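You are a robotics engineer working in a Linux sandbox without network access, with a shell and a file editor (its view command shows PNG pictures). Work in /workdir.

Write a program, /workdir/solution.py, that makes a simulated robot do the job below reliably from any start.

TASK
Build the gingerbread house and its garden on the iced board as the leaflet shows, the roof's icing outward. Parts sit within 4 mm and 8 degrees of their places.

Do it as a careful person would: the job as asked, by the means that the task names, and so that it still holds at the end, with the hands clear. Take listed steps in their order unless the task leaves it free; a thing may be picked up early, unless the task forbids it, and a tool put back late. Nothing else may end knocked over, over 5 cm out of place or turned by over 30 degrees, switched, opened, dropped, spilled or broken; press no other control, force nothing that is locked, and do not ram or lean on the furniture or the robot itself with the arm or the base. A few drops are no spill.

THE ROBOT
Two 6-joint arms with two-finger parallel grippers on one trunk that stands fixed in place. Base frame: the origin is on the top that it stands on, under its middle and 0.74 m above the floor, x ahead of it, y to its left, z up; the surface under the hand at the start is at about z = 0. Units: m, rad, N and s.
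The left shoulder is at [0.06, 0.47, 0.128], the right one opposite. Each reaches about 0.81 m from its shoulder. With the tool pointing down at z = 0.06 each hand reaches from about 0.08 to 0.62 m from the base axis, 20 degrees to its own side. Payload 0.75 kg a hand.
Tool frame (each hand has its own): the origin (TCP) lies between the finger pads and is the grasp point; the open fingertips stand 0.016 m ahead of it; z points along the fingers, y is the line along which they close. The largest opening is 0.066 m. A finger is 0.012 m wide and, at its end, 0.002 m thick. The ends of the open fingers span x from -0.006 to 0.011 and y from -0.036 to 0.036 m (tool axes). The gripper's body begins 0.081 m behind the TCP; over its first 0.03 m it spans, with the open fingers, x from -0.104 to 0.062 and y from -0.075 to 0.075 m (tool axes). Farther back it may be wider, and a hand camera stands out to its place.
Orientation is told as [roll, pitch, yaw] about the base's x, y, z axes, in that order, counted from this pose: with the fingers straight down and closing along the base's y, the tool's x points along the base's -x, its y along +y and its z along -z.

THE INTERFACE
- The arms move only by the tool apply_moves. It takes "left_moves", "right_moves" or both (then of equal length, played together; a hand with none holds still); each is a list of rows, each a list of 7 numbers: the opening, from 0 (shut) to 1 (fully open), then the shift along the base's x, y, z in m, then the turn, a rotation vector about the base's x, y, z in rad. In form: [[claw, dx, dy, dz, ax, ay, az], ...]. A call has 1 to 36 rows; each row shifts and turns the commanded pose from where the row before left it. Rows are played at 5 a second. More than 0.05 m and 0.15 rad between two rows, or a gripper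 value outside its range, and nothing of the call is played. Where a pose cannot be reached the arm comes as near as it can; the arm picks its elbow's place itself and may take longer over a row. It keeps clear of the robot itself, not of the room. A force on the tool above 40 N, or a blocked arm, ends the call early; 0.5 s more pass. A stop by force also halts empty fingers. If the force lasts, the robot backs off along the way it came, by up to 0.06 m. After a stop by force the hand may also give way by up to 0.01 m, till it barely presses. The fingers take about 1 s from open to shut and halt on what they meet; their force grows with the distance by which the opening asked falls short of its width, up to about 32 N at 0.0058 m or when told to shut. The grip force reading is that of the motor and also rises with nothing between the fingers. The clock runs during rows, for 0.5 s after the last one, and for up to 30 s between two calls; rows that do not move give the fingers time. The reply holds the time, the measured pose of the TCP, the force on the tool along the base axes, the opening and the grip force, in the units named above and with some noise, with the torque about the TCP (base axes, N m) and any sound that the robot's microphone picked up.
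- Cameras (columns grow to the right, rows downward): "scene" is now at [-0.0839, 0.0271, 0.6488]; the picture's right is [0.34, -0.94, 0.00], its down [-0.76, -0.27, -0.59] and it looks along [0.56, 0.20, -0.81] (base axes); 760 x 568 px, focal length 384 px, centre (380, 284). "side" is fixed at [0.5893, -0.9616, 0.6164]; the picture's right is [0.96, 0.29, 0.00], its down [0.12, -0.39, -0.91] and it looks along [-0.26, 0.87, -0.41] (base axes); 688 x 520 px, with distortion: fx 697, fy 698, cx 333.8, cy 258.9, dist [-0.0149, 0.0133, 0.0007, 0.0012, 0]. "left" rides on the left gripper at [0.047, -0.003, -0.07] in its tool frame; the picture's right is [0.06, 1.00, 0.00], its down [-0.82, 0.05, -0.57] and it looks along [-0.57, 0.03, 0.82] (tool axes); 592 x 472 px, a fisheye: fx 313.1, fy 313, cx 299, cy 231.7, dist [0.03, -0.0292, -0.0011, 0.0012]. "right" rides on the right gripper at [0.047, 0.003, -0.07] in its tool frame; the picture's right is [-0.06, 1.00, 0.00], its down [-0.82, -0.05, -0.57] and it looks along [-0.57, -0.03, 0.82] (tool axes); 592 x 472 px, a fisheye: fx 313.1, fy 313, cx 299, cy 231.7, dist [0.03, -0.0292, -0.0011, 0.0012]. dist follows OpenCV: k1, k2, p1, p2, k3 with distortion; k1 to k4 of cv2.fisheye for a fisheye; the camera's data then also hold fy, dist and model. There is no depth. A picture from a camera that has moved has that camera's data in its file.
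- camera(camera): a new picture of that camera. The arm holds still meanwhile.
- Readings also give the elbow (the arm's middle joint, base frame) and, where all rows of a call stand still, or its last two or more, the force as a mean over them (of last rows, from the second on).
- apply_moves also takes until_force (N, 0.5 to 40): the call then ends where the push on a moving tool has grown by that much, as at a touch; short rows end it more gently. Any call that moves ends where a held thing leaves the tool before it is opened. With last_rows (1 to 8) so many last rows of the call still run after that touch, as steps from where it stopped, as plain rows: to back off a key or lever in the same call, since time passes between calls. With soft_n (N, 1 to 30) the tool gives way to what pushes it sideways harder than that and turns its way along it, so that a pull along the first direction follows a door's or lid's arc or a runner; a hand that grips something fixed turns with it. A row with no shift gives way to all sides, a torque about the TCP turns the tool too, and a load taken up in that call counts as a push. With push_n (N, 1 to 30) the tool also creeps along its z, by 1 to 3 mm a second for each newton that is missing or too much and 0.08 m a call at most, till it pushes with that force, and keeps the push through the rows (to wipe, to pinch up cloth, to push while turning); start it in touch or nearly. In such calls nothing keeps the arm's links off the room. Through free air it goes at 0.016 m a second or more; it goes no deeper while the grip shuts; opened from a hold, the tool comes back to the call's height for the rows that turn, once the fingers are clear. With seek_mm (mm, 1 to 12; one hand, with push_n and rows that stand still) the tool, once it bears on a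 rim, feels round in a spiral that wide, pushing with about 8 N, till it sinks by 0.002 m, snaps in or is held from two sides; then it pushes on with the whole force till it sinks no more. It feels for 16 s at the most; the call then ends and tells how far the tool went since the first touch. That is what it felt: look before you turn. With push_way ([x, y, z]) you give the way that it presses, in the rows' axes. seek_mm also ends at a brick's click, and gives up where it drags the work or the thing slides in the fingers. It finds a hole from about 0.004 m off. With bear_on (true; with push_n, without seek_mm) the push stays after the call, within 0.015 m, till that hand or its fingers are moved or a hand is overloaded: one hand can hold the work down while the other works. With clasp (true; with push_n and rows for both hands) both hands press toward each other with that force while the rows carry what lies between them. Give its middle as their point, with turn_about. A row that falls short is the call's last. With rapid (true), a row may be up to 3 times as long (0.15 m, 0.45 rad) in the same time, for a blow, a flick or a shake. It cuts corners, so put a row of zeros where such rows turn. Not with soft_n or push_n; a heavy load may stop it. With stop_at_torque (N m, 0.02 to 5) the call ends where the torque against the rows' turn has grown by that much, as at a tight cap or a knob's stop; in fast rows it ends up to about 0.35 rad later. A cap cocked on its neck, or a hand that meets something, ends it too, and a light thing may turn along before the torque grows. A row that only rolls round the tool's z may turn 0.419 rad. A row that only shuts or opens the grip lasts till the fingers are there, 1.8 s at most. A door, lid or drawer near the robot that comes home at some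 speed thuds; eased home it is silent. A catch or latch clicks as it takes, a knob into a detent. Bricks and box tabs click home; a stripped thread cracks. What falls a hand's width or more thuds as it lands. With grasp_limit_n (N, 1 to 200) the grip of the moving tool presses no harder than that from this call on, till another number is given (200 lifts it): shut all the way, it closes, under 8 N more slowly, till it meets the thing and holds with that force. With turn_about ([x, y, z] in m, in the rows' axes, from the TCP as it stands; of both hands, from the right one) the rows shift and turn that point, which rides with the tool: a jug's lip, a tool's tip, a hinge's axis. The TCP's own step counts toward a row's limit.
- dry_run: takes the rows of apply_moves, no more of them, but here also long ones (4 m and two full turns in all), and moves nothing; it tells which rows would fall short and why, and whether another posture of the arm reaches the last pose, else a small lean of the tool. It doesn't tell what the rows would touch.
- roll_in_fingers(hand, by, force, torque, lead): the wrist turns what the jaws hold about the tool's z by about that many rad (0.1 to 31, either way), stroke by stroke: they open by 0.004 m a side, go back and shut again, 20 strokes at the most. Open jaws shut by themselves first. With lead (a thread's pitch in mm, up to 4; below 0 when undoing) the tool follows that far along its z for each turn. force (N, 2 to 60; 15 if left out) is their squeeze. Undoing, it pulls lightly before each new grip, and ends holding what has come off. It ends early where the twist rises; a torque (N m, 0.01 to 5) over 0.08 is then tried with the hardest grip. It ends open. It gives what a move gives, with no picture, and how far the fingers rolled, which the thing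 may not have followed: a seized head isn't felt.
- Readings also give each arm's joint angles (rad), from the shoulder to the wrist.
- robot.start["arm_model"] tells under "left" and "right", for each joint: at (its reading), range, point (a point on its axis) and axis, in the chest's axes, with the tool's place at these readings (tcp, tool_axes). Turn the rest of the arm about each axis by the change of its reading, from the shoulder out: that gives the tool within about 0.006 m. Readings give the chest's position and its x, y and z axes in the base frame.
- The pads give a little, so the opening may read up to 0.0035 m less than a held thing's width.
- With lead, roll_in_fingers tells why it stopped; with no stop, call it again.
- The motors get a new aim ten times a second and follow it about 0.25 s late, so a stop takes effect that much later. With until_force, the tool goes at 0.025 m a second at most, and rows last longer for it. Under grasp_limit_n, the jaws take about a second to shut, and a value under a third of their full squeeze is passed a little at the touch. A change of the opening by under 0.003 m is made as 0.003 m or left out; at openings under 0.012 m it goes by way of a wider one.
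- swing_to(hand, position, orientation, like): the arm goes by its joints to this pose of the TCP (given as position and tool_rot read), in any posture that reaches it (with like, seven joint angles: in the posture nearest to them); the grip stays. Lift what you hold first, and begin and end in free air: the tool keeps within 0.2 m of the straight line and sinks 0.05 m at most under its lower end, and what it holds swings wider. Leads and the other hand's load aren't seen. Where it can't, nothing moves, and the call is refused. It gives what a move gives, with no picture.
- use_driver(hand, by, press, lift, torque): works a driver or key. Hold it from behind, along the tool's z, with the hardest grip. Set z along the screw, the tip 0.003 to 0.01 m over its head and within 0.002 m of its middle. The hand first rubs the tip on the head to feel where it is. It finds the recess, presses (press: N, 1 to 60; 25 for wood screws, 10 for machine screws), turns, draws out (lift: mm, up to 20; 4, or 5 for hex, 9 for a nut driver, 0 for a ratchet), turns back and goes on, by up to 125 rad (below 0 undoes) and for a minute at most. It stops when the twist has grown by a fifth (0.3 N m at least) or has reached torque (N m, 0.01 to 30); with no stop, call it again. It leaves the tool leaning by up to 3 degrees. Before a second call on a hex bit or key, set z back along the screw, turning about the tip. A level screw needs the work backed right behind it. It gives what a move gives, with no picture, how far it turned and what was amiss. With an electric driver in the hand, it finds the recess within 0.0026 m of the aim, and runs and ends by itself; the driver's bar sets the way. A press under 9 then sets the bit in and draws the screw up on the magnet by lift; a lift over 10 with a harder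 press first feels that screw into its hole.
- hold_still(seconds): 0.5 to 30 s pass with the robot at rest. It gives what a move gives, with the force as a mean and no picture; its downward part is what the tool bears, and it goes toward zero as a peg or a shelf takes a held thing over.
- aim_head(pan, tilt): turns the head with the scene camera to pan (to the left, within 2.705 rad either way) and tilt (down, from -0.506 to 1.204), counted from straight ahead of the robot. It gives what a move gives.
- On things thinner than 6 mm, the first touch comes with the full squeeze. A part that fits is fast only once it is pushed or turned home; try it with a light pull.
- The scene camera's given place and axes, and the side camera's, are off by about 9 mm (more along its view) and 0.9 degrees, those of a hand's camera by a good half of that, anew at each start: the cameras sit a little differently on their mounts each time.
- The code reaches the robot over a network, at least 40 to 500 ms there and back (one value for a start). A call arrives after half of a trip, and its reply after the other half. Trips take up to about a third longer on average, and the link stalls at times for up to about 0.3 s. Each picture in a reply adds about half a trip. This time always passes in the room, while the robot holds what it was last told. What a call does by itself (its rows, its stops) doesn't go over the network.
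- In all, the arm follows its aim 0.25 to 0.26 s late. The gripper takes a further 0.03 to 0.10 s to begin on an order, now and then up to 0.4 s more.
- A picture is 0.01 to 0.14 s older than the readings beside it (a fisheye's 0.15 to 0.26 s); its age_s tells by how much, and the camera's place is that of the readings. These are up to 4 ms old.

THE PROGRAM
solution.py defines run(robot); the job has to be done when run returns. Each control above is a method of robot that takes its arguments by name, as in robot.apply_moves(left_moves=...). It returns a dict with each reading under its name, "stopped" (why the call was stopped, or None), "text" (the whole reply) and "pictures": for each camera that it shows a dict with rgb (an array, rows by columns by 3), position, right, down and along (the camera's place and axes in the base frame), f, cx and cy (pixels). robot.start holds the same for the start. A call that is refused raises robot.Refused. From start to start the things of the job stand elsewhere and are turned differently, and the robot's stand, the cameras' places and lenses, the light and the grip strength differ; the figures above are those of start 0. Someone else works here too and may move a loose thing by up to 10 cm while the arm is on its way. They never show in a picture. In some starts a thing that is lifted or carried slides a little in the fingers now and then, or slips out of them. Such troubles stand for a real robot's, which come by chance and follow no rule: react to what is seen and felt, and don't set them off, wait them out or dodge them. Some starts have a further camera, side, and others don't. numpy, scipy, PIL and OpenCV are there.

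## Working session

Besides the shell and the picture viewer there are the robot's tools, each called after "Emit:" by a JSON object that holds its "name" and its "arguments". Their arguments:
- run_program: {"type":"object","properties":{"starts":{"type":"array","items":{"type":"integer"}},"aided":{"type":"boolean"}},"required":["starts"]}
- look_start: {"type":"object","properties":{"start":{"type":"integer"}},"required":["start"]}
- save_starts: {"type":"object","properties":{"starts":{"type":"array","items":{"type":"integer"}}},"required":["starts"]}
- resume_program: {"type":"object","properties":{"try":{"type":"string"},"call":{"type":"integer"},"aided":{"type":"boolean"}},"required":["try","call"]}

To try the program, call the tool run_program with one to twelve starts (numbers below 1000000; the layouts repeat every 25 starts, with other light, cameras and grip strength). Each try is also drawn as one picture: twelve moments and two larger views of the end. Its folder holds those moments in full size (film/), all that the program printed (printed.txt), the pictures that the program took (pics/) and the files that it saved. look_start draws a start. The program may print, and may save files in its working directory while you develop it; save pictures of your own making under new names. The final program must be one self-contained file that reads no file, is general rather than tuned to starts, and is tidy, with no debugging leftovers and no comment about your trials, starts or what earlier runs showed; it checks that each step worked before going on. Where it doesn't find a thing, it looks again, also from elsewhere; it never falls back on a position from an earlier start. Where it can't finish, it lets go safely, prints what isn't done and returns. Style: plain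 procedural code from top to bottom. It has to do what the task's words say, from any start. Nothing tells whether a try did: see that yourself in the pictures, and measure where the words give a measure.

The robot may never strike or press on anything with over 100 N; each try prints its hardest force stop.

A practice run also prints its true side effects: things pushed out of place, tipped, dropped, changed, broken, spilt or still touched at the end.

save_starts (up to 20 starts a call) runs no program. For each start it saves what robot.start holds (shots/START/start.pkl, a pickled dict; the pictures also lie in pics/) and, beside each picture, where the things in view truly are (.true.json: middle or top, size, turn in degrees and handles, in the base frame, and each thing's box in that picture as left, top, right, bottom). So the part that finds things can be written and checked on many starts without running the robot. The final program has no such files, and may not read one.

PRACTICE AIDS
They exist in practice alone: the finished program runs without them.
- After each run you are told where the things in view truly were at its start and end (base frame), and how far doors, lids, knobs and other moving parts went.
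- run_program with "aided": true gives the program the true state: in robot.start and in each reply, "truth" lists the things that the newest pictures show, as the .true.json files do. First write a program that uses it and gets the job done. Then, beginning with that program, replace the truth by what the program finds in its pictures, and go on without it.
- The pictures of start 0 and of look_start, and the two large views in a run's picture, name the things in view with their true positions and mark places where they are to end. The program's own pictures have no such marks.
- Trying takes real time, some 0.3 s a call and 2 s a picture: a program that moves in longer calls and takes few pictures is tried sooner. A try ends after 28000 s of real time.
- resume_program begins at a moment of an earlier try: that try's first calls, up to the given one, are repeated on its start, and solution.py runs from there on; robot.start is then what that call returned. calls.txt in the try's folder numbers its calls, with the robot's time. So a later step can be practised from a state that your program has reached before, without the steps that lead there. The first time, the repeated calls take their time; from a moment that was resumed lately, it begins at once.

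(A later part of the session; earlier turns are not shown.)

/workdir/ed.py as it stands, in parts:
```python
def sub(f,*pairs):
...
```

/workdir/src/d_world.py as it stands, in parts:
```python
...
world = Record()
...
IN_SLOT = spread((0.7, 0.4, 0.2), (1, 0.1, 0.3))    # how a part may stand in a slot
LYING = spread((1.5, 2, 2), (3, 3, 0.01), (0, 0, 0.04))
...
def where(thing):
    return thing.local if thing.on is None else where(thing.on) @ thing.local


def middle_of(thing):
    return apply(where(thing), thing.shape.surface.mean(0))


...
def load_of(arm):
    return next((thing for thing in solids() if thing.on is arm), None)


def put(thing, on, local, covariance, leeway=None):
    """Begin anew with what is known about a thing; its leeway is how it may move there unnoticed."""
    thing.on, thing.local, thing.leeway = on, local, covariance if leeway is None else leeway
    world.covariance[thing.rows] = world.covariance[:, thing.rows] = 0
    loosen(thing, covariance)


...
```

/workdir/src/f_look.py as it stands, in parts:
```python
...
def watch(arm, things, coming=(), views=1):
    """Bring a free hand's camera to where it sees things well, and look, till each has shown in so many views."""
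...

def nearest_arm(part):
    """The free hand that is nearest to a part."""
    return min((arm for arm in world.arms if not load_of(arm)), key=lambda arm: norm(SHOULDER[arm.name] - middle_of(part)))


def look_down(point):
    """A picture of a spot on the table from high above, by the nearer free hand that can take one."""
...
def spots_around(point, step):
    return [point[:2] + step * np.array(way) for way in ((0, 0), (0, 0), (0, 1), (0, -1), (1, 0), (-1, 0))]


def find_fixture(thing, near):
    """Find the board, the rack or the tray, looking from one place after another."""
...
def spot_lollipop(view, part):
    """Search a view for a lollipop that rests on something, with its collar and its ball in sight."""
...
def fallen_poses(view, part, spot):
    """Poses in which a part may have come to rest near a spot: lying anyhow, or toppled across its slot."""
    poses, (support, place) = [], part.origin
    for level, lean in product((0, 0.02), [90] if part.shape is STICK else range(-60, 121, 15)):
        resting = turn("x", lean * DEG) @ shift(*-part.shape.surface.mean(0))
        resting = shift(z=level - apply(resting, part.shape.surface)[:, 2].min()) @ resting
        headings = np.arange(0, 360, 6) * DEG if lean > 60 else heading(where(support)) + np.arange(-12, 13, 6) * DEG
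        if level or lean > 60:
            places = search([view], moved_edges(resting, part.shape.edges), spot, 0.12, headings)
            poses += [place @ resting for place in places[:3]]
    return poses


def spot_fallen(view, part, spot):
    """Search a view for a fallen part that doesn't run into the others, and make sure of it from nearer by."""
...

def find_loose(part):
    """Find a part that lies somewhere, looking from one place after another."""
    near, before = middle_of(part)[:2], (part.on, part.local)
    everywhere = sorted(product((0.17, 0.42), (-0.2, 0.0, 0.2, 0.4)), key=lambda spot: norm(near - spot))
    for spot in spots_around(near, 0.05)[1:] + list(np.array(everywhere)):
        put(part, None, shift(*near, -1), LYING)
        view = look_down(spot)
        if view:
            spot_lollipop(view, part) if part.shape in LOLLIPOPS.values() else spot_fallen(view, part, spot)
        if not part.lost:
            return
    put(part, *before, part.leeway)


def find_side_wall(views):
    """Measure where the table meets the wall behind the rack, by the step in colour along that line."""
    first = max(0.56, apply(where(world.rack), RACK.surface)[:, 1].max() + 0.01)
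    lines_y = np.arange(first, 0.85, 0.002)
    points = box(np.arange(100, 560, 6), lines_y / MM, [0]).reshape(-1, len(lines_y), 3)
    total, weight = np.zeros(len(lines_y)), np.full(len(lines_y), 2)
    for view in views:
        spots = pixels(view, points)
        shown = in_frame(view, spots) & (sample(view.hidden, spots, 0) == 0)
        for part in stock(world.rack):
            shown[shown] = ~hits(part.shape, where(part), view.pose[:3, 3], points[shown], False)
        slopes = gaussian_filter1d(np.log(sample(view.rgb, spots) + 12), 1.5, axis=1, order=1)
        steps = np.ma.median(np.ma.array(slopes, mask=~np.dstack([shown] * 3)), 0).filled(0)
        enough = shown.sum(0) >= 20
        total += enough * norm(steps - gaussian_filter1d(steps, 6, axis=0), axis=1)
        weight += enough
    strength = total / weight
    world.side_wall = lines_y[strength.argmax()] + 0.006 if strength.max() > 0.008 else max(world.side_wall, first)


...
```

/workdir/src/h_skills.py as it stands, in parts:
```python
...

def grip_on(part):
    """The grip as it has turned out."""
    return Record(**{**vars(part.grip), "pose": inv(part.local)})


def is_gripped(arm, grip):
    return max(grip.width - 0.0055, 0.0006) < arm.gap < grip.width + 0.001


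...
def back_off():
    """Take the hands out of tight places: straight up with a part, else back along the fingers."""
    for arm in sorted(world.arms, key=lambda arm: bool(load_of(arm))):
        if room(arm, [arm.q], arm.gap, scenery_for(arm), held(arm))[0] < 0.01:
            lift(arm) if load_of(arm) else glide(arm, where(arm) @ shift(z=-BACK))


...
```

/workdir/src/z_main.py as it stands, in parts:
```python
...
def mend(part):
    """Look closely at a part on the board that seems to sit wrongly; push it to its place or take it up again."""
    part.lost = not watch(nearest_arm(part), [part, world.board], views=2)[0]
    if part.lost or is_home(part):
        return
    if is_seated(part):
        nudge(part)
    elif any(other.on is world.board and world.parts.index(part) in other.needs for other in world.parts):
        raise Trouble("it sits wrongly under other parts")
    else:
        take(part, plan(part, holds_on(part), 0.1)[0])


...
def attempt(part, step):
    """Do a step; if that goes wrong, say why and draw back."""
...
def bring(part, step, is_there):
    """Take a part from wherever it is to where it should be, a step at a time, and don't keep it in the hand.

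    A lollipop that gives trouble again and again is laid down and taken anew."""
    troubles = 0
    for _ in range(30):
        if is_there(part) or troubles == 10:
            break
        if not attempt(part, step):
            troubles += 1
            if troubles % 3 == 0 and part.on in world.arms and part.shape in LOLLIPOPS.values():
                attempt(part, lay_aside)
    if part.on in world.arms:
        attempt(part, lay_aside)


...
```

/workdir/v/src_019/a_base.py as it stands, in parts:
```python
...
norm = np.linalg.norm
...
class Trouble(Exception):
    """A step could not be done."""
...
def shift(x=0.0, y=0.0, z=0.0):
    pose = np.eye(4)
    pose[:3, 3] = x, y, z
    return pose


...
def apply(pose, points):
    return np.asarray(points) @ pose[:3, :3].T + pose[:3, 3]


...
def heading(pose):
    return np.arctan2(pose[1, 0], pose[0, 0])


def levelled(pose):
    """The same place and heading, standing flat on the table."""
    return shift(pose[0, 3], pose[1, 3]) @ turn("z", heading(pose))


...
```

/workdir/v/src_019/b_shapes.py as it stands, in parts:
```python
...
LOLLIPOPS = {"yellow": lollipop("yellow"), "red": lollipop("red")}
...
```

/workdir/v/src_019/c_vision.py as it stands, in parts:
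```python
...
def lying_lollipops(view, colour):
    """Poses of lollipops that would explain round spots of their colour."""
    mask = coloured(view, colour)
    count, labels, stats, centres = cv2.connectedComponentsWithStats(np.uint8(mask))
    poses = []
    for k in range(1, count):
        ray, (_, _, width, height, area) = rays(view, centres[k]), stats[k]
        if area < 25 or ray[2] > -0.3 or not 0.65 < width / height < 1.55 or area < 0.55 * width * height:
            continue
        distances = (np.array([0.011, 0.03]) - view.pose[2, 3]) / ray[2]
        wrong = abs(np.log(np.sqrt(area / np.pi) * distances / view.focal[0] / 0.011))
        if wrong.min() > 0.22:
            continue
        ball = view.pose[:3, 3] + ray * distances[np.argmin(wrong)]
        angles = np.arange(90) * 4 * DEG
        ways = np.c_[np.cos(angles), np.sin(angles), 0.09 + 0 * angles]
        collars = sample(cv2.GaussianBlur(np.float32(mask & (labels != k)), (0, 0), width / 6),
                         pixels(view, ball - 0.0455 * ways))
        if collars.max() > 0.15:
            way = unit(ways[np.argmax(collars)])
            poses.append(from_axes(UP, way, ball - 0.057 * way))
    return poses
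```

```bash
cd /workdir && cat src/b_shapes.py src/c_vision.py
```

```text
# ---------------------------------------------------------------- shapes
# A shape has a body (an outline in x and z, drawn out along y), points on its surface, and edges.
# Each row of edges holds a point, the normals of the two faces that meet there, and two colour cues, of which
# either may show.  A cue weighs the step in log red, green and blue from outside an edge to inside it.

CUES = {"brown": (2.8, 0, -2.8), "wood": (5.0, 0, -5.0), "green": (-3.3, 3.3, 0), "red": (2.5, -2.5, 0),
        "yellow": (0, 2.5, -2.5), "dark": (-1.1, -1.1, -1.1), "white": (0, 3.0, 3.0),
        "striped": (0, -1.5, 4.5, 2.5, -2.5, 0)}
UP = np.array([0.0, 0.0, 1.0])


def spaced(a, b, step):
    """Points at the middles of equal pieces of the line from a to b."""
    a, b = np.array(a, float), np.array(b, float)
    count = max(1, int(round(norm(b - a) / step)))
    return a + (np.arange(count)[:, None] + 0.5) / count * (b - a)


def edge_rows(points_mm, face_a, face_b, cue):
    cues = np.resize(CUES[cue], (2, 3))
    return np.hstack(np.broadcast_arrays(np.asarray(points_mm) * MM, face_a, face_b, *cues))


def mark_rows(points_mm, outward, cue, facing=UP):
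    """Edges of something flat that is drawn on a face."""
    return edge_rows(points_mm, facing + 0.001 * outward, 0.001 * outward - facing, cue)


def moved_edges(pose, edges):
    turned = edges[:, :9].reshape(-1, 3, 3) @ pose[:3, :3].T
    turned[:, 0] += pose[:3, 3]
    return np.c_[turned.reshape(-1, 9), edges[:, 9:]]


def oblong_mark(x, y, length, width, cue="dark", z=16):
    corners = np.array([(-length, -width), (length, -width), (length, width), (-length, width)]) / 2 + (x, y)
    rows = []
    for a, b in zip(corners, np.roll(corners, -1, 0)):
        outward = unit(np.array([b[1] - a[1], a[0] - b[0], 0]))
        rows.append(mark_rows(spaced((*a, z), (*b, z), 4), outward, cue))
    return np.vstack(rows)


def round_mark(x, y, radius, z=16):
    angles = np.arange(8) * np.pi / 4
    outward = np.c_[np.cos(angles), np.sin(angles), 0 * angles]
    return mark_rows(outward * radius + (x, y, z), outward, "dark")


def mirrored(half):
    return np.array(half + [(-x, z) for x, z in half[::-1] if x], float)


def arc(x, z, radius, first, last, count):
    angles = np.linspace(first, last, count) * DEG
    return list(zip(x + radius * np.cos(angles), z + radius * np.sin(angles)))


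def prism(half_outline, thickness, cue, step=2.5):
    """A plate from the right half of its outline, listed anticlockwise, in mm."""
    outline, y = mirrored(half_outline), thickness / 2
    corners = np.c_[outline[:, 0], 0 * outline[:, 0], outline[:, 1]]
    runs = unit(np.roll(corners, -1, 0) - corners)
    rims, across = np.cross(runs, (0, -1, 0)), np.array([0, 1.0, 0])
    edges, surface = [], []
    for k, (a, b) in enumerate(zip(corners, np.roll(corners, -1, 0))):
        for side in (across, -across):
            edges.append(edge_rows(spaced(a, b, step) + side * y, side, rims[k], cue))
        if runs[k] @ rims[k - 1] < 0:
            edges.append(edge_rows(spaced(a - across * (y - 1), a + across * (y - 1), step * 0.6),
                                   rims[k - 1], rims[k], cue))
        for depth in np.linspace(-y, y, 2 + int(thickness / step / 1.4)):
            surface.append(np.vstack([a, spaced(a, b, 1.4 * step)]) + across * depth)
    low, high = outline.min(0), outline.max(0)
    surface += [[(x, -y, z), (x, y, z)] for x in np.arange(low[0], high[0], 1.4 * step)
                for z in np.arange(low[1], high[1], 1.4 * step)
                if cv2.pointPolygonTest(np.float32(outline), (x, z), True) > 1]
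    return Record(outline=outline * MM, half=y * MM, cue=cue, round=False, height=high[1] * MM,
                  edges=np.vstack(edges), surface=np.vstack(surface) * MM)


def lathe(pieces):
    """A round thing about z from pieces, each a list of (radius, z) in mm with the cue of its outline, if any."""
    angles = np.arange(24) * np.pi / 12
    radial = np.c_[np.cos(angles), np.sin(angles), 0 * angles]
    between = unit(radial + np.roll(radial, 1, 0))
    edges, surface = [], []
    for profile, cue in pieces:
        profile = np.array(profile, float)
        runs = unit(np.diff(profile, axis=0))
        facets = [between * run[1] - UP * run[0] for run in runs]
        for k, facet in enumerate(facets):
            for radius, z in spaced(profile[k], profile[k + 1], 2.5):
                surface.append(radial[::3] * radius + UP * z)
                if cue:
                    edges.append(edge_rows(radial * radius + UP * z, facet, np.roll(facet, -1, 0), cue))
            if k and cue:
                edges.append(edge_rows(between * profile[k, 0] + UP * profile[k, 1], facets[k - 1], facet, cue))
    outline = mirrored([corner for profile, _ in pieces for corner in profile]) * MM
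    return Record(outline=outline, half=outline[:, 0].max(), cue=cue, round=True,
                  height=outline[:, 1].max(), edges=np.vstack(edges), surface=np.vstack(surface) * MM)


def slab(width, length, height, cue):
    return prism([(width / 2, 0), (width / 2, height)], length, cue, step=4)


HOLES = {"yellow": 122, "red": -115.4}


def board():
    """A red base under white icing, with the slots, the holes and the stones of the path."""
    shape = slab(280, 210, 16, "red")
    shape.edges = np.vstack([shape.edges[shape.edges[:, 2] == 0], oblong_mark(0, 0, 280, 210, "white")]
                            + [oblong_mark(x, 32, 7.4, 126.4) for x in (-43, 43)]
                            + [oblong_mark(x, 20, 34.4, 7.4) for x in (-107, 107)]
                            + [oblong_mark(-58, -75, 38.4, 7.4), oblong_mark(58, -75, 67.4, 7.4)]
                            + [round_mark(x, -72, 2.7) for x in HOLES.values()]
                            + [round_mark(4 * (-1) ** k, -28 - 16 * k, 6) for k in range(5)])
    return shape


def notch(x, mouth, root):
    """A slot for a crossing plate, met from the left at the bottom or from the right at the top."""
    s = np.sign(root - mouth)
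    side = [(-6.7, mouth), (-3.7, mouth + 3 * s), (-3.7, root)]
    return [(x + s * dx, z) for dx, z in side + [(-dx, z) for dx, z in side[::-1]]]


def gable(door):
    return prism(door + notch(43, 0, 37) + [(60, 0), (60, 50.5), (71, 66.6), (65.9, 71.7), (61, 66.8), (4.8, 123)], 6, "brown")


def lollipop(colour):
    collar = [(2, 8), (7.4, 8), (7.4, 11), (4, 14), (2, 14)]
    return lathe([([(0, 0), (2, 0), (2, 8)], None), (collar, colour), ([(2, 14), (2, 46)], None),
                  (arc(0, 57, 11, -80, 90, 13), colour)])


WALL = prism([(62, 0), (62, 80)] + notch(43, 80, 43), 6, "brown")
DOOR_GABLE = gable(arc(0, 36.5, 14.5, 75, 0, 6) + [(14.5, 0)])
WINDOW_GABLE = gable([])
ROOF = prism([(62, 0), (62, 84)], 6, "brown")
LOWER_TREE = prism([(16, 0), (16, 16), (28, 16), (16, 36), (22.5, 36), (11.5, 58)] + notch(0, 58, 32.5)[:3], 6, "green")
POINTED_TREE = prism(notch(0, 0, 27)[3:] + [(16, 0), (16, 8), (28, 8), (16, 28), (22.5, 28), (10.5, 50), (15.2, 50),
                                            (0, 76)], 6, "green")
MAN = prism([(18, 0), (18, 8.5), (9.8, 27.5), (9.8, 36)] + arc(19.5, 41.2, 5.1, -90, 90, 7) + [(6, 46.6), (6, 50.5)]
            + arc(0, 59, 10.4, -40, 70, 7) + [(0, 69.5)], 6, "brown")
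FENCE = prism([(32.5, 0), (32.5, 35), (26, 43), (19.5, 35), (13, 43), (6.5, 35), (0, 43)], 6, "brown")
STICK = lathe([([(0, 0), (6, 0), (6, 120), (0, 120)], "striped")])
LOLLIPOPS = {"yellow": lollipop("yellow"), "red": lollipop("red")}

BOARD = board()
RACK = slab(156, 240, 19.5, "wood")
TRAY = slab(165, 240, 20, "wood")


def leaflet():
    sheet, lean = prism([(210, 0), (210, 297)], 1, "white", step=6), turn("x", -30 * DEG)
    return Record(outline=None, cue="white", edges=moved_edges(lean, sheet.edges), surface=apply(lean, sheet.surface))


LEAFLET = leaflet()


def box(x, y, z):
    return np.array(list(product(x, y, z))) * MM


def box_surface(x, y, z, step):
    ticks = [np.linspace(low, high, 2 + int((high - low) / step)) for low, high in (x, y, z)]
    return np.array([p for p in product(*ticks) if p[0] in x or p[1] in y or p[2] in z]) * MM


def tube(a, b, radius):
    angles = np.arange(20) * np.pi / 10
    ring = apply(from_axes((0.3, 0.9, 0.1), np.subtract(b, a), (0, 0, 0)), np.c_[np.cos(angles), np.sin(angles), 0 * angles])
    return (spaced(a, b, 0.012)[:, None] + radius * ring).reshape(-1, 3)


# The hand in the tool's frame, in mm: a finger's corners, its sharp edges, its cross-sections (z, x from, x to,
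# y from, y to), and the boxes of the rail, the camera, the housing on the far side and the wrist.
FINGER = np.array([(-1.6, 0, 15.1), (9, 0, 15.1), (8.6, 2.4, 15), (-1.6, 2.4, 15), (-25, 6.5, -50), (-21, 26.5, -42),
                   (19.8, 26.5, -42), (21, 5.7, -42), (28, 7, -54), (28, 30, -54), (-25, 30, -54), (-25, 8, -68),
                   (20, 30, -68)]) * MM
FINGER_LINES = [((-2.3, 0.15, 12), (-24.3, 6.3, -48), (-1, 0, 0)), ((1, 0, 15.1), (7, 0, 15.1), (0, -0.5, 1)),
                ((9, 3.4, 11.8), (17.6, 21.7, -30.8), (1, 1, 0.3))]
FINGER_SECTIONS = np.array([(-70, -27, 28, 8, 30), (-55, -27, 28, 7, 30), (-42, -22, 20, 5.7, 26.5), (15.1, -1.6, 9, 0, 2.4)])
HAND_BOXES = [((-22, 22), (-75, 75), (-110, -81)), ((22, 62), (-13, 13), (-100, -68)),
              ((-104, -60), (-30, 30), (-135, -95)), ((-60, -28), (-15, 15), (-150, -115)),
              ((-28, 28), (-30, 30), (-165, -110))]
PINCH_X = 3.7 * MM


def finger(points, gap, side):
    """Points of a finger, moved to their places at this gap."""
    return (points + (0, gap / 2, 0)) * (1, side, 1)


@cache
def hand_surface(gap_mm):
    """Points on the hand, each with the room that it needs around it."""
    points = []
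    for z in (15.1, 12, 9, 5, 1, -4, -10, -16, -23, -32, -42, -55, -68):
        x0, x1, y0, y1 = (np.interp(z, FINGER_SECTIONS[:, 0], column) for column in FINGER_SECTIONS.T[1:])
        points.append(box(np.linspace(x0, x1, 3 + (z < 0)), np.linspace(y0, y1, 2 + (z < -20)), [z]))
    points = np.vstack([finger(np.vstack(points), gap_mm * MM, side) for side in (1, -1)]
                       + [box_surface(*sides, 16) for sides in HAND_BOXES])
    return points, np.interp(points[:, 2], (-0.08, -0.01), (0.007, 0))


# ---------------------------------------------------------------- fitting shapes to pictures

RANDOM = np.random.default_rng(0)
CELL = 0.004
GAMMA = 2.2


def spread(shift_mm, turn_deg, about=(0, 0, 0)):
    """The covariance of a pose that may be shifted, and turned about a point, by so much."""
    sizes = np.r_[np.broadcast_to(shift_mm, 3) * MM, np.broadcast_to(turn_deg, 3) * DEG]
    return carried(shift(*about), np.diag(sizes ** 2))


def adjoint(pose):
    rotation = pose[:3, :3]
    return np.block([[rotation, np.cross(pose[:3, 3], rotation.T).T], [np.zeros((3, 3)), rotation]])


def carried(pose, covariance):
    """A covariance, told in the frame in which its own frame has this pose."""
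    return adjoint(pose) @ covariance @ adjoint(pose).T


def cover(view, points, margin=4):
    """Mark what a convex body takes up in the picture as hidden."""
    points = np.vstack([(1 - t) * points[:, None] + t * points[None] for t in (0, 0.25, 0.5)]).reshape(-1, 3)
    points = apply(inv(view.pose), points)
    if (points[:, 2] > 0.005).any():
        hull = cv2.convexHull(np.int32(project(view, points[points[:, 2] > 0.005])))
        cv2.fillConvexPoly(view.hidden, hull, 1)
        cv2.polylines(view.hidden, [hull], True, 1, 2 * margin)


def hits(shape, pose, eye, points, beyond):
    """Which rays from the eye pass through the body before they reach their points, or at all if beyond."""
    eye, points = apply(inv(pose), eye), apply(inv(pose), points)
    ray = points - eye + 1e-12
    enter, leave = np.sort([(y - eye[1]) / ray[:, 1] for y in (-shape.half, shape.half)], 0)
    enter, leave = np.maximum(enter, 0), np.minimum(leave, np.inf if beyond else 1)
    corner, run = shape.outline - eye[::2], np.roll(shape.outline, -1, 0) - shape.outline
    area = np.outer(ray[:, 0], run[:, 1]) - np.outer(ray[:, 2], run[:, 0]) + 1e-18
    reach = (corner[:, 0] * run[:, 1] - corner[:, 1] * run[:, 0]) / area
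    part = (np.outer(ray[:, 2], corner[:, 0]) - np.outer(ray[:, 0], corner[:, 1])) / area
    crossing = (part >= 0) & (part < 1)
    before, within = (crossing & (reach < enter[:, None])).sum(1), (crossing & (reach < leave[:, None])).sum(1)
    return (enter < leave) & ((before % 2 == 1) | (within > before))


def contour(view, edges, pose, bodies):
    """The edges that show as outlines, with their pixels and with how these follow a small move of the pose.

    Each body that may hide them is (shape, pose, margin in pixels, whether it also blinds edges before it)."""
    eye = view.pose[:3, 3]
    to_eye = unit(apply(inv(pose), eye) - edges[:, :3])
    a, b = (edges[:, 3:6] * to_eye).sum(1), (edges[:, 6:9] * to_eye).sum(1)
    index = np.flatnonzero(a * b < 0)
    outward = unit(edges[index, 3:6] * abs(b[index, None]) + edges[index, 6:9] * abs(a[index, None]))
    points, step = apply(pose, edges[index, :3]), outward @ pose[:3, :3].T
    spots = pixels(view, points)
    way = (pixels(view, points + 1e-5 * step) - spots) / 1e-5
    gain = norm(way, axis=1, keepdims=True) + 1e-9
    shown = in_frame(view, spots) & ((points - eye) @ view.pose[:3, 2] > 0.02) & (sample(view.hidden, spots, 0) == 0)
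    for shape, place, margin, beyond in bodies:
        for offset in {0.3, margin, -margin} - {0}:
            probes = points + step / gain * offset
            shown[shown] = ~hits(shape, place, eye, probes[shown] + 0.004 * (eye - probes[shown]), beyond)
    slope = gain * np.c_[outward, np.cross(edges[index, :3], outward)]
    return Record(index=index[shown], spots=spots[shown], way=(way / gain)[shown], slope=slope[shown],
                  cues=edges[index[shown], 9:])


def responses(view, outline, reach):
    """Along each outline's normal, in half pixels: how well each place fits the cue, and its sharpness."""
    steps = np.arange(-2 * reach - 8, 2 * reach + 9) / 2
    colours = sample(view.rgb, outline.spots[:, None] + steps[:, None] * outline.way[:, None])
    level = np.log(gaussian_filter1d(colours, 1.2, axis=1) + 12) @ outline.cues.reshape(-1, 2, 3).transpose(0, 2, 1)
    fitting = np.clip(level[:, 4:-12] - level[:, 12:-4], 0, 1).max(2)
    light = colours ** GAMMA / (colours.mean((1, 2), keepdims=True) + 1) ** (GAMMA - 1) / GAMMA
    sharpness = norm(gaussian_filter1d(light, 1.5, axis=1, order=1), axis=2)
    left, middle, right = sharpness[:, 7:-9], sharpness[:, 8:-8], sharpness[:, 9:-7]
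    peak = (middle > left) & (middle >= right)
    offsets = steps[8:-8] + 0.25 * (left - right) / np.minimum(left - 2 * middle + right, -1e-6)
    return peak * fitting * np.clip(middle / 2.5, 0, 1), offsets


def doubts(slope, covariance):
    """By how many pixels each outline is uncertain."""
    return np.sqrt(((slope @ covariance) * slope).sum(1))


def best_guess(strength, slope, centre, covariance, reach):
    """The move that brings most outlines onto edges, found by drawing ever closer guesses.

    Outlines that alone tell about some direction count for more."""
    belief, best, scatter = inv(covariance), centre, covariance
    worth = doubts(slope, inv(belief + slope.T @ slope)) ** 2 + 3 / len(slope)
    blurs = np.array([1.6, 2.5, 4, 7, 12, 20])
    tables = np.stack([np.minimum(gaussian_filter1d(strength, blur, axis=1, mode="constant") * blur * 2.5, 1)
                       for blur in blurs])
    rows = np.arange(len(slope))
    for _ in range(7):
        table = tables[np.minimum(np.searchsorted(blurs, 0.7 * doubts(slope, scatter)), 5), rows]
        guesses = best + RANDOM.standard_normal((600, 6)) @ np.linalg.cholesky(scatter).T
        columns = np.clip(np.rint(2 * (guesses @ slope.T + reach)), 0, 4 * reach).astype(int)
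        score = 8 * table[rows, columns] @ worth - 0.5 * doubts(guesses - centre, belief) ** 2
        elite = guesses[np.argsort(-score)[:30]]
        best, scatter = elite[:8].mean(0), np.cov(elite.T) * 1.4 + 1e-6 * covariance
    return best


def fit(view, edges, prior, covariance, others=(), own=()):
    """Fit a pose to the picture, from a prior pose and its covariance.

    Gives the pose, the picture's information about it, how the picture pulls it from the prior, and the
    count and share of the outlines that were found."""
    pose, swell = prior, 0.0
    for stage, shrink in enumerate((1, 0.4, 0.15, 0, 0, 0)):
        bodies = list(others) + [(shape, pose @ place, margin, beyond) for shape, place, margin, beyond in own]
        outline = contour(view, edges, pose, bodies)
        if len(outline.spots) < 6:
            return Record(count=0, share=0.0)
        reach = int(np.clip(3 * shrink * doubts(outline.slope, covariance).max(), 3, 60))
        strength, offsets = responses(view, outline, reach)
        back = to_vector(inv(pose) @ prior)
        if shrink:
            some = slice(None, None, 1 + len(strength) // 200)
            pose = pose @ from_vector(best_guess(strength[some], outline.slope[some], back * (stage == 0),
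                                                 covariance * shrink ** 2, reach))
            continue
        rows, width = np.arange(len(strength)), 2.5 / (stage - 2)
        columns = np.argmax(strength * np.exp(-0.5 * (offsets / (width + 1)) ** 2), 1)
        strength, offsets = strength[rows, columns], offsets[rows, columns]
        strength *= strength > 0.3
        slope, move = np.c_[outline.slope, np.ones(len(rows))], np.r_[np.zeros(6), swell]
        belief = block_diag(inv(covariance), 1 / 0.25 ** 2)
        for _ in range(4):
            misfit = offsets - slope @ move
            weights = strength / (1 + (misfit / (0.45 * width)) ** 2) ** 2 / (0.3 ** 2 * (1 + len(rows) / 60))
            normal = slope.T * weights @ slope
            move = np.linalg.solve(normal + belief, slope.T * weights @ offsets + belief @ np.r_[back, 0])
        pose, swell = pose @ from_vector(move[:6]), move[6]
    found = (strength > 0) & (abs(misfit) < 0.8)
    information = normal[:6, :6] - np.outer(normal[6, :6], normal[6, :6]) / (normal[6, 6] + belief[6, 6])
    return Record(pose=pose, information=information, pull=inv(covariance) @ to_vector(inv(prior) @ pose),
                  count=found.sum(), share=found.mean(), outline=outline, misfit=misfit, found=found, swell=swell)


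def standing_scores(view, edges, around, span, headings):
    """How well a picture shows a thing that stands flat, for each heading and each cell within a span of a point."""
    inner, border = int(span / CELL), int(abs(edges[:, :2]).max() * 1.42 / CELL) + 2
    ticks = np.arange(-inner - border, inner + border + 1) * CELL
    grid = np.stack(np.meshgrid(around[0] + ticks, around[1] + ticks, [0.0], indexing="ij"), -1)[:, :, 0]
    logs = np.log(cv2.GaussianBlur(view.rgb, (0, 0), 1.2) + 12)

    @cache
    def from_above(level):
        spots = np.float32(pixels(view, grid + UP * level * 0.005))
        shown = np.uint8(in_frame(view, spots) & (sample(view.hidden, spots, 0) == 0))
        return cv2.remap(logs, spots[..., 0], spots[..., 1], cv2.INTER_LINEAR), cv2.erode(shown, np.ones((3, 3)))

    @cache
    def evidence(level, cue, twelfth):
        picture, shown = from_above(level)
        along_x, along_y = np.gradient(picture @ np.float32(cue))
        fall = -2.5 * (along_x * np.cos(twelfth * np.pi / 6) + along_y * np.sin(twelfth * np.pi / 6))
        across = 2.5 * np.hypot(along_x, along_y)
        near = cv2.dilate(np.float32(np.clip(fall, 0, 1) * (fall > 0.85 * across) * shown), np.ones((3, 3)))
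        return cv2.GaussianBlur(near, (0, 0), 0.8) - np.float32(0.25) * shown

    size = 2 * inner + 1
    scores = np.zeros((len(headings), size, size), np.float32)
    for score, angle in zip(scores, headings):
        turned = moved_edges(turn("z", angle), edges)
        to_eye = unit(view.pose[:3, 3] - turned[:, :3] - (*around[:2], 0))
        a, b = (turned[:, 3:6] * to_eye).sum(1), (turned[:, 6:9] * to_eye).sum(1)
        outward = turned[:, 3:6] * abs(b[:, None]) + turned[:, 6:9] * abs(a[:, None])
        keys = np.rint(np.c_[turned[:, :2] / CELL + border, turned[:, 2] / 0.005,
                             np.arctan2(outward[:, 1], outward[:, 0]) * 6 / np.pi]).astype(int)
        index = np.flatnonzero(a * b < 0)
        for k in index[np.linspace(0, len(index) - 1, 220).astype(int)]:
            i, j, level, twelfth = keys[k]
            score += evidence(level, tuple(edges[k, 9:12]), twelfth % 12)[i:i + size, j:j + size]
    return scores


def search(views, edges, around, span, headings):
    """The likeliest places for a thing that stands flat within a span of a point, best first."""
    scores, best = sum(standing_scores(view, edges, around, span, headings) for view in views), []
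    for k in np.argsort(-scores.max((1, 2))):
        cell = np.subtract(np.unravel_index(scores[k].argmax(), scores[k].shape), int(span / CELL))
        pose = shift(*(around[:2] + cell * CELL)) @ turn("z", headings[k])
        if all(max(np.divide(apart(pose, other), (0.015, 8 * DEG))) > 1 for other in best):
            best.append(pose)
    return best[:4]


def coloured(view, colour):
    """Where a picture shows a lollipop's colour."""
    red, green, blue = np.log(cv2.GaussianBlur(view.rgb, (0, 0), 0.8) + 12).transpose(2, 0, 1)
    if colour == "red":
        return (red - green > 0.55) & (green - blue < 0.45 * (red - green) - 0.05) & (view.hidden == 0)
    return (green - blue > 0.7) & (red - green < 0.4 * (green - blue)) & (red > green - 0.05) & (view.hidden == 0)


def lying_lollipops(view, colour):
    """Poses of lollipops on the table or on the board that would explain round spots of their colour."""
    mask, angles = coloured(view, colour), np.arange(90) * 4 * DEG
    count, labels, stats, centres = cv2.connectedComponentsWithStats(np.uint8(mask))
    ways, poses = unit(np.c_[np.cos(angles), np.sin(angles), 0.09 + 0 * angles]), []
    for k, level in product(range(1, count), (0.011, 0.028)):
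        ray, (_, _, width, height, area) = rays(view, centres[k]), stats[k]
        if area < 25 or ray[2] > -0.3 or not 0.65 < width / height < 1.55 or area < 0.55 * width * height:
            continue
        distance = (level - view.pose[2, 3]) / ray[2]
        if not 0.0087 < np.sqrt(area / np.pi) * distance / view.focal[0] < 0.014:
            continue
        ball = view.pose[:3, 3] + ray * distance
        collars = sample(cv2.GaussianBlur(np.float32(mask & (labels != k)), (0, 0), width / 6),
                         pixels(view, ball - 0.0455 * ways))
        peaks = (collars > np.maximum(np.roll(collars, 1), 0.15)) & (collars >= np.roll(collars, -1))
        poses += [from_axes(UP, way, ball - 0.057 * way) for way in ways[peaks]]
    return poses
```

```bash
cd /workdir && cat tail.py exp5.py tfall.py build.py ed.py; python3 tfall.py 2>&1 | tail -40
```

```text
# ================================================================ DEV TAIL
import pickle, time, sys, os, traceback, io
np.set_printoptions(precision=1, suppress=True, linewidth=200)
DEV = Record(calls=0, pic=0, truth=None, log=None, t0=time.time(), moves=[], truths={})
def mm(p): return np.round(to_vector(p) * np.r_[[1000] * 3, [1 / DEG] * 3], 2)
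def say(*a):
    if DEV.log is None: DEV.log = open('log.txt', 'w')
    print(f'[{DEV.calls}]', *a, file=DEV.log, flush=True)
SHAPES = {k: v for k, v in list(globals().items()) if isinstance(v, Record) and hasattr(v, 'edges')}
SHAPES.update(LOLLIPOPS)
class _P(pickle.Pickler):
    def persistent_id(s, o):
        if isinstance(o, Record):
            for k, v in SHAPES.items():
                if v is o: return k
        if isinstance(o, _Robot): return 'robot'
        if isinstance(o, np.ndarray) and o.ndim >= 2 and o.shape[:2] == (472, 592): return 'img%d' % o.ndim
    def reducer_override(s, o):
        if o is Record: return eval, ('Record',)
        return NotImplemented
class _U(pickle.Unpickler):
    def persistent_load(s, k): return None if k == 'robot' else np.zeros((472, 592, 3), np.float32) if k == 'img3' else np.zeros((472, 592), np.uint8) if k == 'img2' else SHAPES[k]
    def find_class(s, m, n):
        return (lambda _: Record) if n == 'eval' else super().find_class(m, n)
def dump(path, extra=None):
    os.makedirs(os.path.dirname(path), exist_ok=True)
    with open(path, 'wb') as f: _P(f, 4).dump((vars(world), extra))
def restore(path):
    d, extra = _U(open(path, 'rb')).load(); vars(world).clear(); vars(world).update(d)
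    for a in world.arms: vars(a).setdefault("trail", []); vars(a).setdefault("refused", [])
    return extra
class _Robot:
    def __init__(s, r): s.r = r; s.start = r.start; s.Refused = r.Refused
    def __getattr__(s, n):
        f = getattr(s.r, n)
        def g(**k):
            DEV.calls += 1
            r = f(**k)
            if n == 'apply_moves':
                DEV.reply = r
                h = 'left' if 'left_moves' in k else 'right'
                DEV.moves.append((DEV.calls, h, len(k[h + '_moves']), r['time'], world.arms[h == 'right'].aim.copy(), joint_reading(r, h), r[h + '_ft_force'], r[h + '_finger_gap']))
                extra = [l for l in r['text'].split('\n') if any(w in l.lower() for w in ('sound', 'hear', 'short', 'could not', 'thud', 'crack'))]
                if r['stopped'] or extra: say('REPLY', r['stopped'], extra)
            if r.get('truth'): DEV.truth = r['truth']; DEV.truths[DEV.calls] = r['truth']
            return r
        return g
def wrap(name):
    def deco(f):
        if name not in globals(): return
        g = globals()[name]
        globals()[name] = lambda *a, **k: f(g, *a, **k)
    return deco
@wrap('photograph')
def _(g, arm):
    v = g(arm); v.call = DEV.calls; dump(f'st/{DEV.calls}.pkl', v); cv2.imwrite(f'st/{DEV.calls}.png', np.uint8(v.rgb[..., ::-1]), [cv2.IMWRITE_PNG_COMPRESSION, 1]); return v
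@wrap('sight')
def _(g, view, thing, *a, **k):
    DEV.fits = []; before = inv(view.pose) @ where(thing); DEV.sur = -1; eye = apply(inv(where(thing)), view.pose[:3, 3]) * 100
    ok = g(view, thing, *a, **k)
    say(f'  sight {view.call}{view.arm.name[0]} {thing.name}', 'ok' if ok else 'NO', ' '.join(f'{r.count}/{r.share:.2f}s{getattr(r, "sur", -1):.0f}' for r in DEV.fits), *((mm(inv(before) @ inv(view.pose) @ where(thing)),) if ok else ()), 'eye%d,%d,%d' % tuple(eye) if thing in world.parts else '')
    return ok
@wrap('surprise')
def _(g, *a):
    DEV.sur = a[2].sur = g(*a); return DEV.sur
@wrap('fit')
def _(g, *a, **k):
    r = g(*a, **k); getattr(DEV, 'fits', []).append(r); return r
@wrap('sight_fingers')
def _(g, view):
    DEV.fits = []; g(view); say(f'  fingers {view.call}{view.arm.name[0]}', ' '.join(f'{r.count}/{r.share:.2f}' for r in DEV.fits), mm(inv(view.arm.mount) @ view.arm.camera.local))
@wrap('discover')
def _(g, view, thing, *a):
    DEV.fits = []; ok = g(view, thing, *a); say(f'  discover {view.call}{view.arm.name[0]} {thing.name}', ok, ' '.join(f'{r.count}/{r.share:.2f}' for r in DEV.fits), mm(where(thing)) if ok else ''); return ok
@wrap('travel')
def _(g, arm, goal, *a):
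    t = time.process_time(); g(arm, goal, *a); say(f'travel {arm.name}', mm(where(arm))[:3], 'err', mm(inv(forward(arm.name, goal)) @ arm.on.local), f'cpu {time.process_time() - t:.1f}')
@wrap('survey')
def _(g):
    r = g()
    for a in world.arms: say(a.name, 'offsets', a.offsets / DEG, 'sd', np.sqrt(np.diag(world.covariance)[a.on.rows]) / DEG)
    for t in solids(world.parts): say(t.name, mm(where(t)))
    say('side wall', world.side_wall); ck('surveyed')
    return r
def ck(tag):
    dump(f'ck/{DEV.calls}.pkl'); say('=== CK', DEV.calls, tag, 't', round(time.time() - DEV.t0))
@wrap('take')
def _(g, part, hold):
    ck(f'take {part.name} {hold.arm.name} grip {mm(hold.grip.pose @ PINCH)} cost {hold.cost:.1f}'); g(part, hold)
@wrap('set_down')
def _(g, part, hold):
    ck(f'set_down {part.name} {hold.arm.name} q {hold.q}'); g(part, hold); result(part)
@wrap('nudge')
def _(g, part):
    ck(f'nudge {part.name}'); g(part); result(part)
@wrap('inspect')
def _(g):
    say('=== INSPECT'); g()
    for p in world.parts: result(p)
@wrap('lay_aside')
def _(g, part):
    ck(f'lay_aside {part.name}'); g(part)
def result(part):
    o, a = off_goal(part); say('RESULT', part.name, 'LOST' * part.lost, o / MM, round(a / DEG, 1), 'true', true_off(part))
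def true_of(thing):
    m = apply(where(thing), (0, 0, thing.shape.height / 2)); c = [t for t in DEV.truth or [] if thing.name.split()[-1] in t['name'] and thing.name.split()[0].replace('yellow', '').replace('red', '') in t['name']]
    return min(c, key=lambda t: norm(m - t['centre']), default=None)
def true_off(part):
    b, p = true_of(world.board), true_of(part)
    if not (b and p): return ''
    h = heading(where(world.board)); y = h + (b['yaw'] * DEG - h + np.pi / 2) % np.pi - np.pi / 2; h = np.clip(h, y - .5 * DEG, y + .5 * DEG)
    return (apply(inv(shift(*b['centre'][:2]) @ turn('z', h)), p['centre']) - apply(part.goal, (0, 0, part.shape.height / 2))) / MM, p['tilt']
@wrap('hand_over')
def _(g, part, h):
    ck(f'hand_over {part.name} grip {mm(h.grip.pose @ PINCH)}'); g(part, h)
@wrap('glide')
def _(g, arm, *tools, **k):
    g(arm, *tools, **k); p = load_of(arm); f = p.local if p else np.eye(4)
    say(f'   glide {arm.name[0]}{"*" * k.get("touching", 0)} err', mm(inv(tools[-1] @ f) @ where(arm) @ f), 'F', DEV.reply[arm.name + '_ft_force'])
@wrap('close_on')
def _(g, arm, *a):
    try: g(arm, *a)
    finally: say('   closed', arm.gap, DEV.reply[arm.name + '_grip_force'])
@wrap('insert')
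def _(g, arm, part, goal, way):
    r = g(arm, part, goal, way); say('INSERT', part.name, r, mm(inv(where(world.board) @ goal) @ where(part))); return r
@wrap('spot_lollipop')
def _(g, view, part):
    DEV.fits = []; r = g(view, part)
    if DEV.fits: say('  spot', view.call, part.name, r, ' '.join(f'{r.count}/{r.share:.2f}' for r in DEV.fits), mm(where(part) @ shift(z=.034))[:3] if r else '')
    return r
_print = print
def print(*a, **k):
    if not k: say('PRINT', *a)
    _print(*a, **k)
_run = run
def run(robot):
    try:
        if RESUME:
            restore(RESUME); world.robot = _Robot(robot); DEV.calls = int(os.path.basename(RESUME)[:-4]); world.robot.start['time'] and take_readings(world.robot.start); (globals().get('experiment') or build)()
        else:
            _run(_Robot(robot))
            if 'experiment' in globals(): experiment()
    except Exception:
        print(traceback.format_exc()[-200:]); say(traceback.format_exc())
    pickle.dump(DEV.moves, open('moves.pkl', 'wb')); pickle.dump(DEV.truths, open('truths.pkl', 'wb'))
    print('calls', DEV.calls, 'real', round(time.time() - DEV.t0), 'cpu', round(time.process_time()), 'sim', DEV.reply['time'])
def build(): pass
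def experiment():
    rng=np.random.default_rng(int(world.robot.start['left_position'][0]*1e4)); H=[0]
    def dropper(arm):
        glide(arm,shift(z=H[0])@where(arm),step=.008); set_gap(arm,load_of(arm).grip.gap+.004,4); raise KeyError
    globals()['lift']=dropper
    for k in [int(rng.integers(2)),3,6,int(rng.integers(7,9)),int(rng.integers(11,13))]:
        part=world.parts[k]; H[0]=float(rng.choice([.03,.05,.075,.075])); before=where(part); src=part.on,part.local
        try: next_step(part)
        except KeyError: pass
        except Trouble as t: say('TROUBLE',t); back_off(); continue
        arm=part.on; put(part,*src,IN_SLOT); glide(arm,where(arm)@shift(z=-.04))
        v=look_down(before[:3,3]); t=true_of(part)
        say('DROP',v.call,part.name,H[0],t and (apply(inv(before),t['centre'])*1000,t['centre'],t['tilt']))
from dv import *
import re,time,dv
np.set_printoptions(precision=0)
ims=[]
for d in sorted(glob.glob('runs/026_*')):
    n=os.path.basename(d); T=pickle.load(open(d+'/truths.pkl','rb'))
    for l in open(d+'/log.txt'):
        m=re.search(r'DROP (\d+) ([a-z ]+) .*\), \[(.*)\], (\d+)',l)
        if not m: continue
        v=load(n,int(m[1])); c=np.array(m[3].split(','),float)
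        DEV.log=open('/dev/null','w'); sight_fixtures(v); DEV.log=sys.stdout
        before=[p for p in world.parts if p.name==m[2]]
        part=min(before,key=lambda p:norm(middle_of(p)-v.pose[:3,3]*0-c)) if m[2]!='lower tree half' else max(before,key=lambda p:norm(world.covariance[p.rows]).item()*0-abs(world.covariance[p.rows,:p.rows.start]).sum()*0-norm(middle_of(p)-c))
        if m[2]=='side wall': part=max(before,key=lambda p:np.trace(world.covariance[p.rows,p.rows]))
        part.origin=part.on,part.local; near=middle_of(part); put(part,None,shift(*near[:2],-1),LYING)
        dv.watch=lambda *a,**k:[True]; part.lost=True; DEV.fits=[]; spot_fallen(v,part,near); P=where(part)
        say(n[4:],m[1],m[2],'tilt',m[4],'LOST' if part.lost else f'e{norm(apply(P,(0,0,part.shape.height/2))-c)*1000:.0f} t{np.arccos(P[2,2])/DEG:.0f}')
import glob,sys
# build.py [final] [resume=path] [exp=file]
s=''.join(open(f).read() for f in sorted(glob.glob('/workdir/src/*.py')))
opt=dict((a.split('=')+[''])[:2] for a in sys.argv[1:])
if 'final' not in opt:
    s+='\nRESUME = %r\n'%opt.get('resume')+open('/workdir/tail.py').read()+(open(opt['exp']).read() if 'exp' in opt else '')
open('/workdir/solution.py','w').write(s); compile(s,'solution.py','exec'); print(s.count('\n'),'lines')
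def sub(f,*pairs):
    p='/workdir/'+(f if '.' in f else 'src/'+[x for x in __import__('os').listdir('/workdir/src') if x.startswith(f+'_')][0]); s=open(p).read()
    for a,b in zip(pairs[::2],pairs[1::2]):
        if isinstance(a,tuple):
            i=s.index(a[0]); j=s.index(a[1],i+1) if a[1] else len(s); s=s[:i]+b+s[j:]
        else:
            assert s.count(a)==1,(f,s.count(a),a); s=s.replace(a,b)
    open(p,'w').write(s)
[0] start1 57 side wall tilt 36 e38 t9
[0] start1 70 window gable tilt 21 e2 t20
[0] start1 85 candy stick tilt 0 e4 t91
[0] start1 103 lower tree half tilt 0 LOST
[0] start1 117 fence tilt 90 e4 t88
[0] start2 58 side wall tilt 28 e67 t90
[0] start2 72 window gable tilt 101 e3 t102
[0] start2 85 candy stick tilt 0 e6 t90
[0] start2 103 lower tree half tilt 90 e4 t89
[0] start3 59 side wall tilt 0 e9 t4
[0] start3 75 window gable tilt 0 e5 t0
[0] start3 88 candy stick tilt 121 e3 t92
[0] start3 103 lower tree half tilt 17 e8 t15
[0] start3 120 gingerbread man tilt 126 e146 t24
[0] start5 61 side wall tilt 34 e69 t3
[0] start5 75 window gable tilt 101 e7 t102
[0] start5 89 candy stick tilt 0 e5 t90
[0] start5 103 lower tree half tilt 91 e8 t86
[0] start5 120 gingerbread man tilt 70 e5 t62
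[0] start8 66 side wall tilt 0 e12 t1
[0] start8 79 window gable tilt 0 e5 t0
[0] start8 97 candy stick tilt 0 e10 t88
[0] start8 115 lower tree half tilt 64 e16 t118
[0] start8 130 gingerbread man tilt 0 e5 t3
[0] start9 74 side wall tilt 14 e2 t14
[0] start9 88 window gable tilt 0 e14 t4
[0] start9 101 candy stick tilt 23 e148 t88
[0] start9 118 lower tree half tilt 24 e8 t23
[0] start9 133 gingerbread man tilt 90 e2 t92
```

```bash
cd /workdir && cat > e4.py <<'EOF'
from ed import sub
sub('h',
('def nearest_arm(part):', 'def grip_on(part):'), '''def bears_others(part):
    return any(other.on is world.board and world.parts.index(part) in other.needs for other in world.parts)


def find_again(part):
    """Look for a part that wasn't where it should be: there once more, on its support if that has moved, and around."""
    if part.on:
        seen, support_seen = watch(nearest_arm(part), [part, part.on])
        if not support_seen:
            find_fixture(part.on, where(part.on)[:3, 3])
            seen, _ = watch(nearest_arm(part), [part, part.on])
        part.lost = not seen
    if part.lost and not bears_others(part):
        find_loose(part)
    if part.lost:
        raise Trouble("it can't be found")


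def lose(part):
    """Note that a part has left the fingers; from right over its first place or its goal, it may have fallen into that."""
    middle, part.lost = middle_of(part), True
    for support, place in filter(lambda seat: seat[0], (part.origin, (world.board, part.goal))):
        if norm((apply(where(support) @ place, part.shape.surface.mean(0)) - middle) * (1, 1, 0.1)) < 0.015:
            return put(part, support, place, IN_SLOT)
    put_out_of_sight(part)


def check_grip(arm, part):
    if not is_gripped(arm, part.grip):
        lose(part)
        raise Trouble("it slipped out of the fingers")


''',
'''    for arm in sorted(world.arms, key=lambda arm: bool(load_of(arm))):
        if room''', '''    for arm in sorted(world.arms, key=lambda arm: bool(load_of(arm))):
        if load_of(arm) and not is_gripped(arm, load_of(arm).grip):
            lose(load_of(arm))
        if room''')
sub('z', '''    elif any(other.on is world.board and world.parts.index(part) in other.needs for other in world.parts):
''', '''    elif bears_others(part):
''',
'''        if is_there(part) or troubles == 10:
            break
        if not attempt(part, step):
            troubles += 1
''', '''        if is_there(part) or troubles >= 10:
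            break
        searching = part.lost
        if not attempt(part, step):
            troubles += 4 if searching else 1
''')
sub('f', '''    poses, (support, place) = [], part.origin
''', '''    poses = []
''', 'heading(where(support))', 'heading(where(part))',
('def find_loose(part):', 'def find_side_wall'), '''def put_out_of_sight(part):
    """Keep only a part's last place and heading, below the table, where it is in nothing's way."""
    put(part, None, shift(z=-1) @ levelled(where(part)), LYING)


def find_loose(part):
    """Find a part that lies somewhere, looking from one place after another."""
    near, before = middle_of(part)[:2], (part.on, part.local, part.leeway)
    everywhere = sorted(product((0.17, 0.42), (-0.2, 0.0, 0.2, 0.4)), key=lambda spot: norm(near - spot))
    for spot in spots_around(near, 0.05)[1:] + list(np.array(everywhere)):
        put_out_of_sight(part)
        view = look_down(spot)
        if view:
            spot_lollipop(view, part) if part.shape in LOLLIPOPS.values() else spot_fallen(view, part, spot)
        if not part.lost:
            return
        put(part, *before)


''')
EOF
python3 e4.py && python3 build.py && ./lg 023_start1205 0 100000 200 | grep -n -i -A25 'REPLY' | head -80
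```

```text
2234 lines
444:[269] REPLY stopped in row 11 (left hand): the held thing left the tool; the commanded pose is now the measured one []
445-[269] PRINT candy stick: the left arm was stopped: stopped in row 11 (left hand): the held thing left the tool; the commanded pose is now the measured one
446-[269] === CK 269 set_down candy stick left q [-1.1 0 1.9 0.5 1.2 -1.4] t 930
447-[270] travel left [303.3 161.1 208.5] err [-6.2 -0.7 -11.1 0.1 -1.7 0.1] cpu 0.1
448-[270] PRINT candy stick: it slipped out of the fingers
449-[271] glide l err [-1.3 -2.3 -1.3 -0.1 -0.1 0.1] F [0.6, -0.3, -4.9]
450-[271] PRINT candy stick: it can't be found
451-[271] PRINT candy stick: it can't be found
452-[271] PRINT candy stick: it can't be found
453-[271] PRINT candy stick: it can't be found
454-[271] PRINT candy stick: it can't be found
455-[271] PRINT candy stick: it can't be found
456-[271] PRINT candy stick: it can't be found
457-[271] PRINT candy stick: it can't be found
458-[271] === CK 271 take lower tree half left grip [4 0 32.5 0 150 0 ] cost 0.9 t 938
459-[272] travel left [264.3 -85.5 166 ] err [-2 -1 -2 -0.7 -1 -1.1] cpu 0.0
460-[273] sight 273l tray ok 504/0.85s2 [-1.3 0.8 -0.7 0 0.2 -0.1] 
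461-[273] sight 273l lower tree half ok 69/0.96s1 [0.2 0.2 0.1 0.2 0 0 ] eye-4,-6,22
462-[275] travel left [282.2 -97.5 92.8] err [4.1 0.7 1.6 -0.1 0.1 0.6] cpu 0.1
463-[276] sight 276l tray ok 385/0.88s3 [-1.4 0.1 -1.2 0.1 0.2 0.1] 
464-[276] sight 276l lower tree half ok 44/0.96s1 [-0.1 -0.2 0 0 0 -0.1] eye-10,0,11
465-[277] glide l err [1.6 0.7 1.1 0 0.4 -0.2] F [-4.7, 16.0, -2.0]
466-[278] glide l err [0.5 -0.6 0.2 0 0.5 0.1] F [1.9, -2.4, -4.0]
467-[279] glide l err [0 -0.3 1.3 -0.1 0 0.2] F [-5.9, 14.5, 0.6]
468-[280] sight 280l tray ok 187/0.71s2 184/0.70s2 183/0.70s2 181/0.69s2 [-0.5 0.5 0.1 0.1 0 0.1] 
469-[280] sight 280l lower tree half ok 24/0.77s3 [0 0.1 -0.4 -0.1 -0.1 -0.1] eye-7,0,7
```

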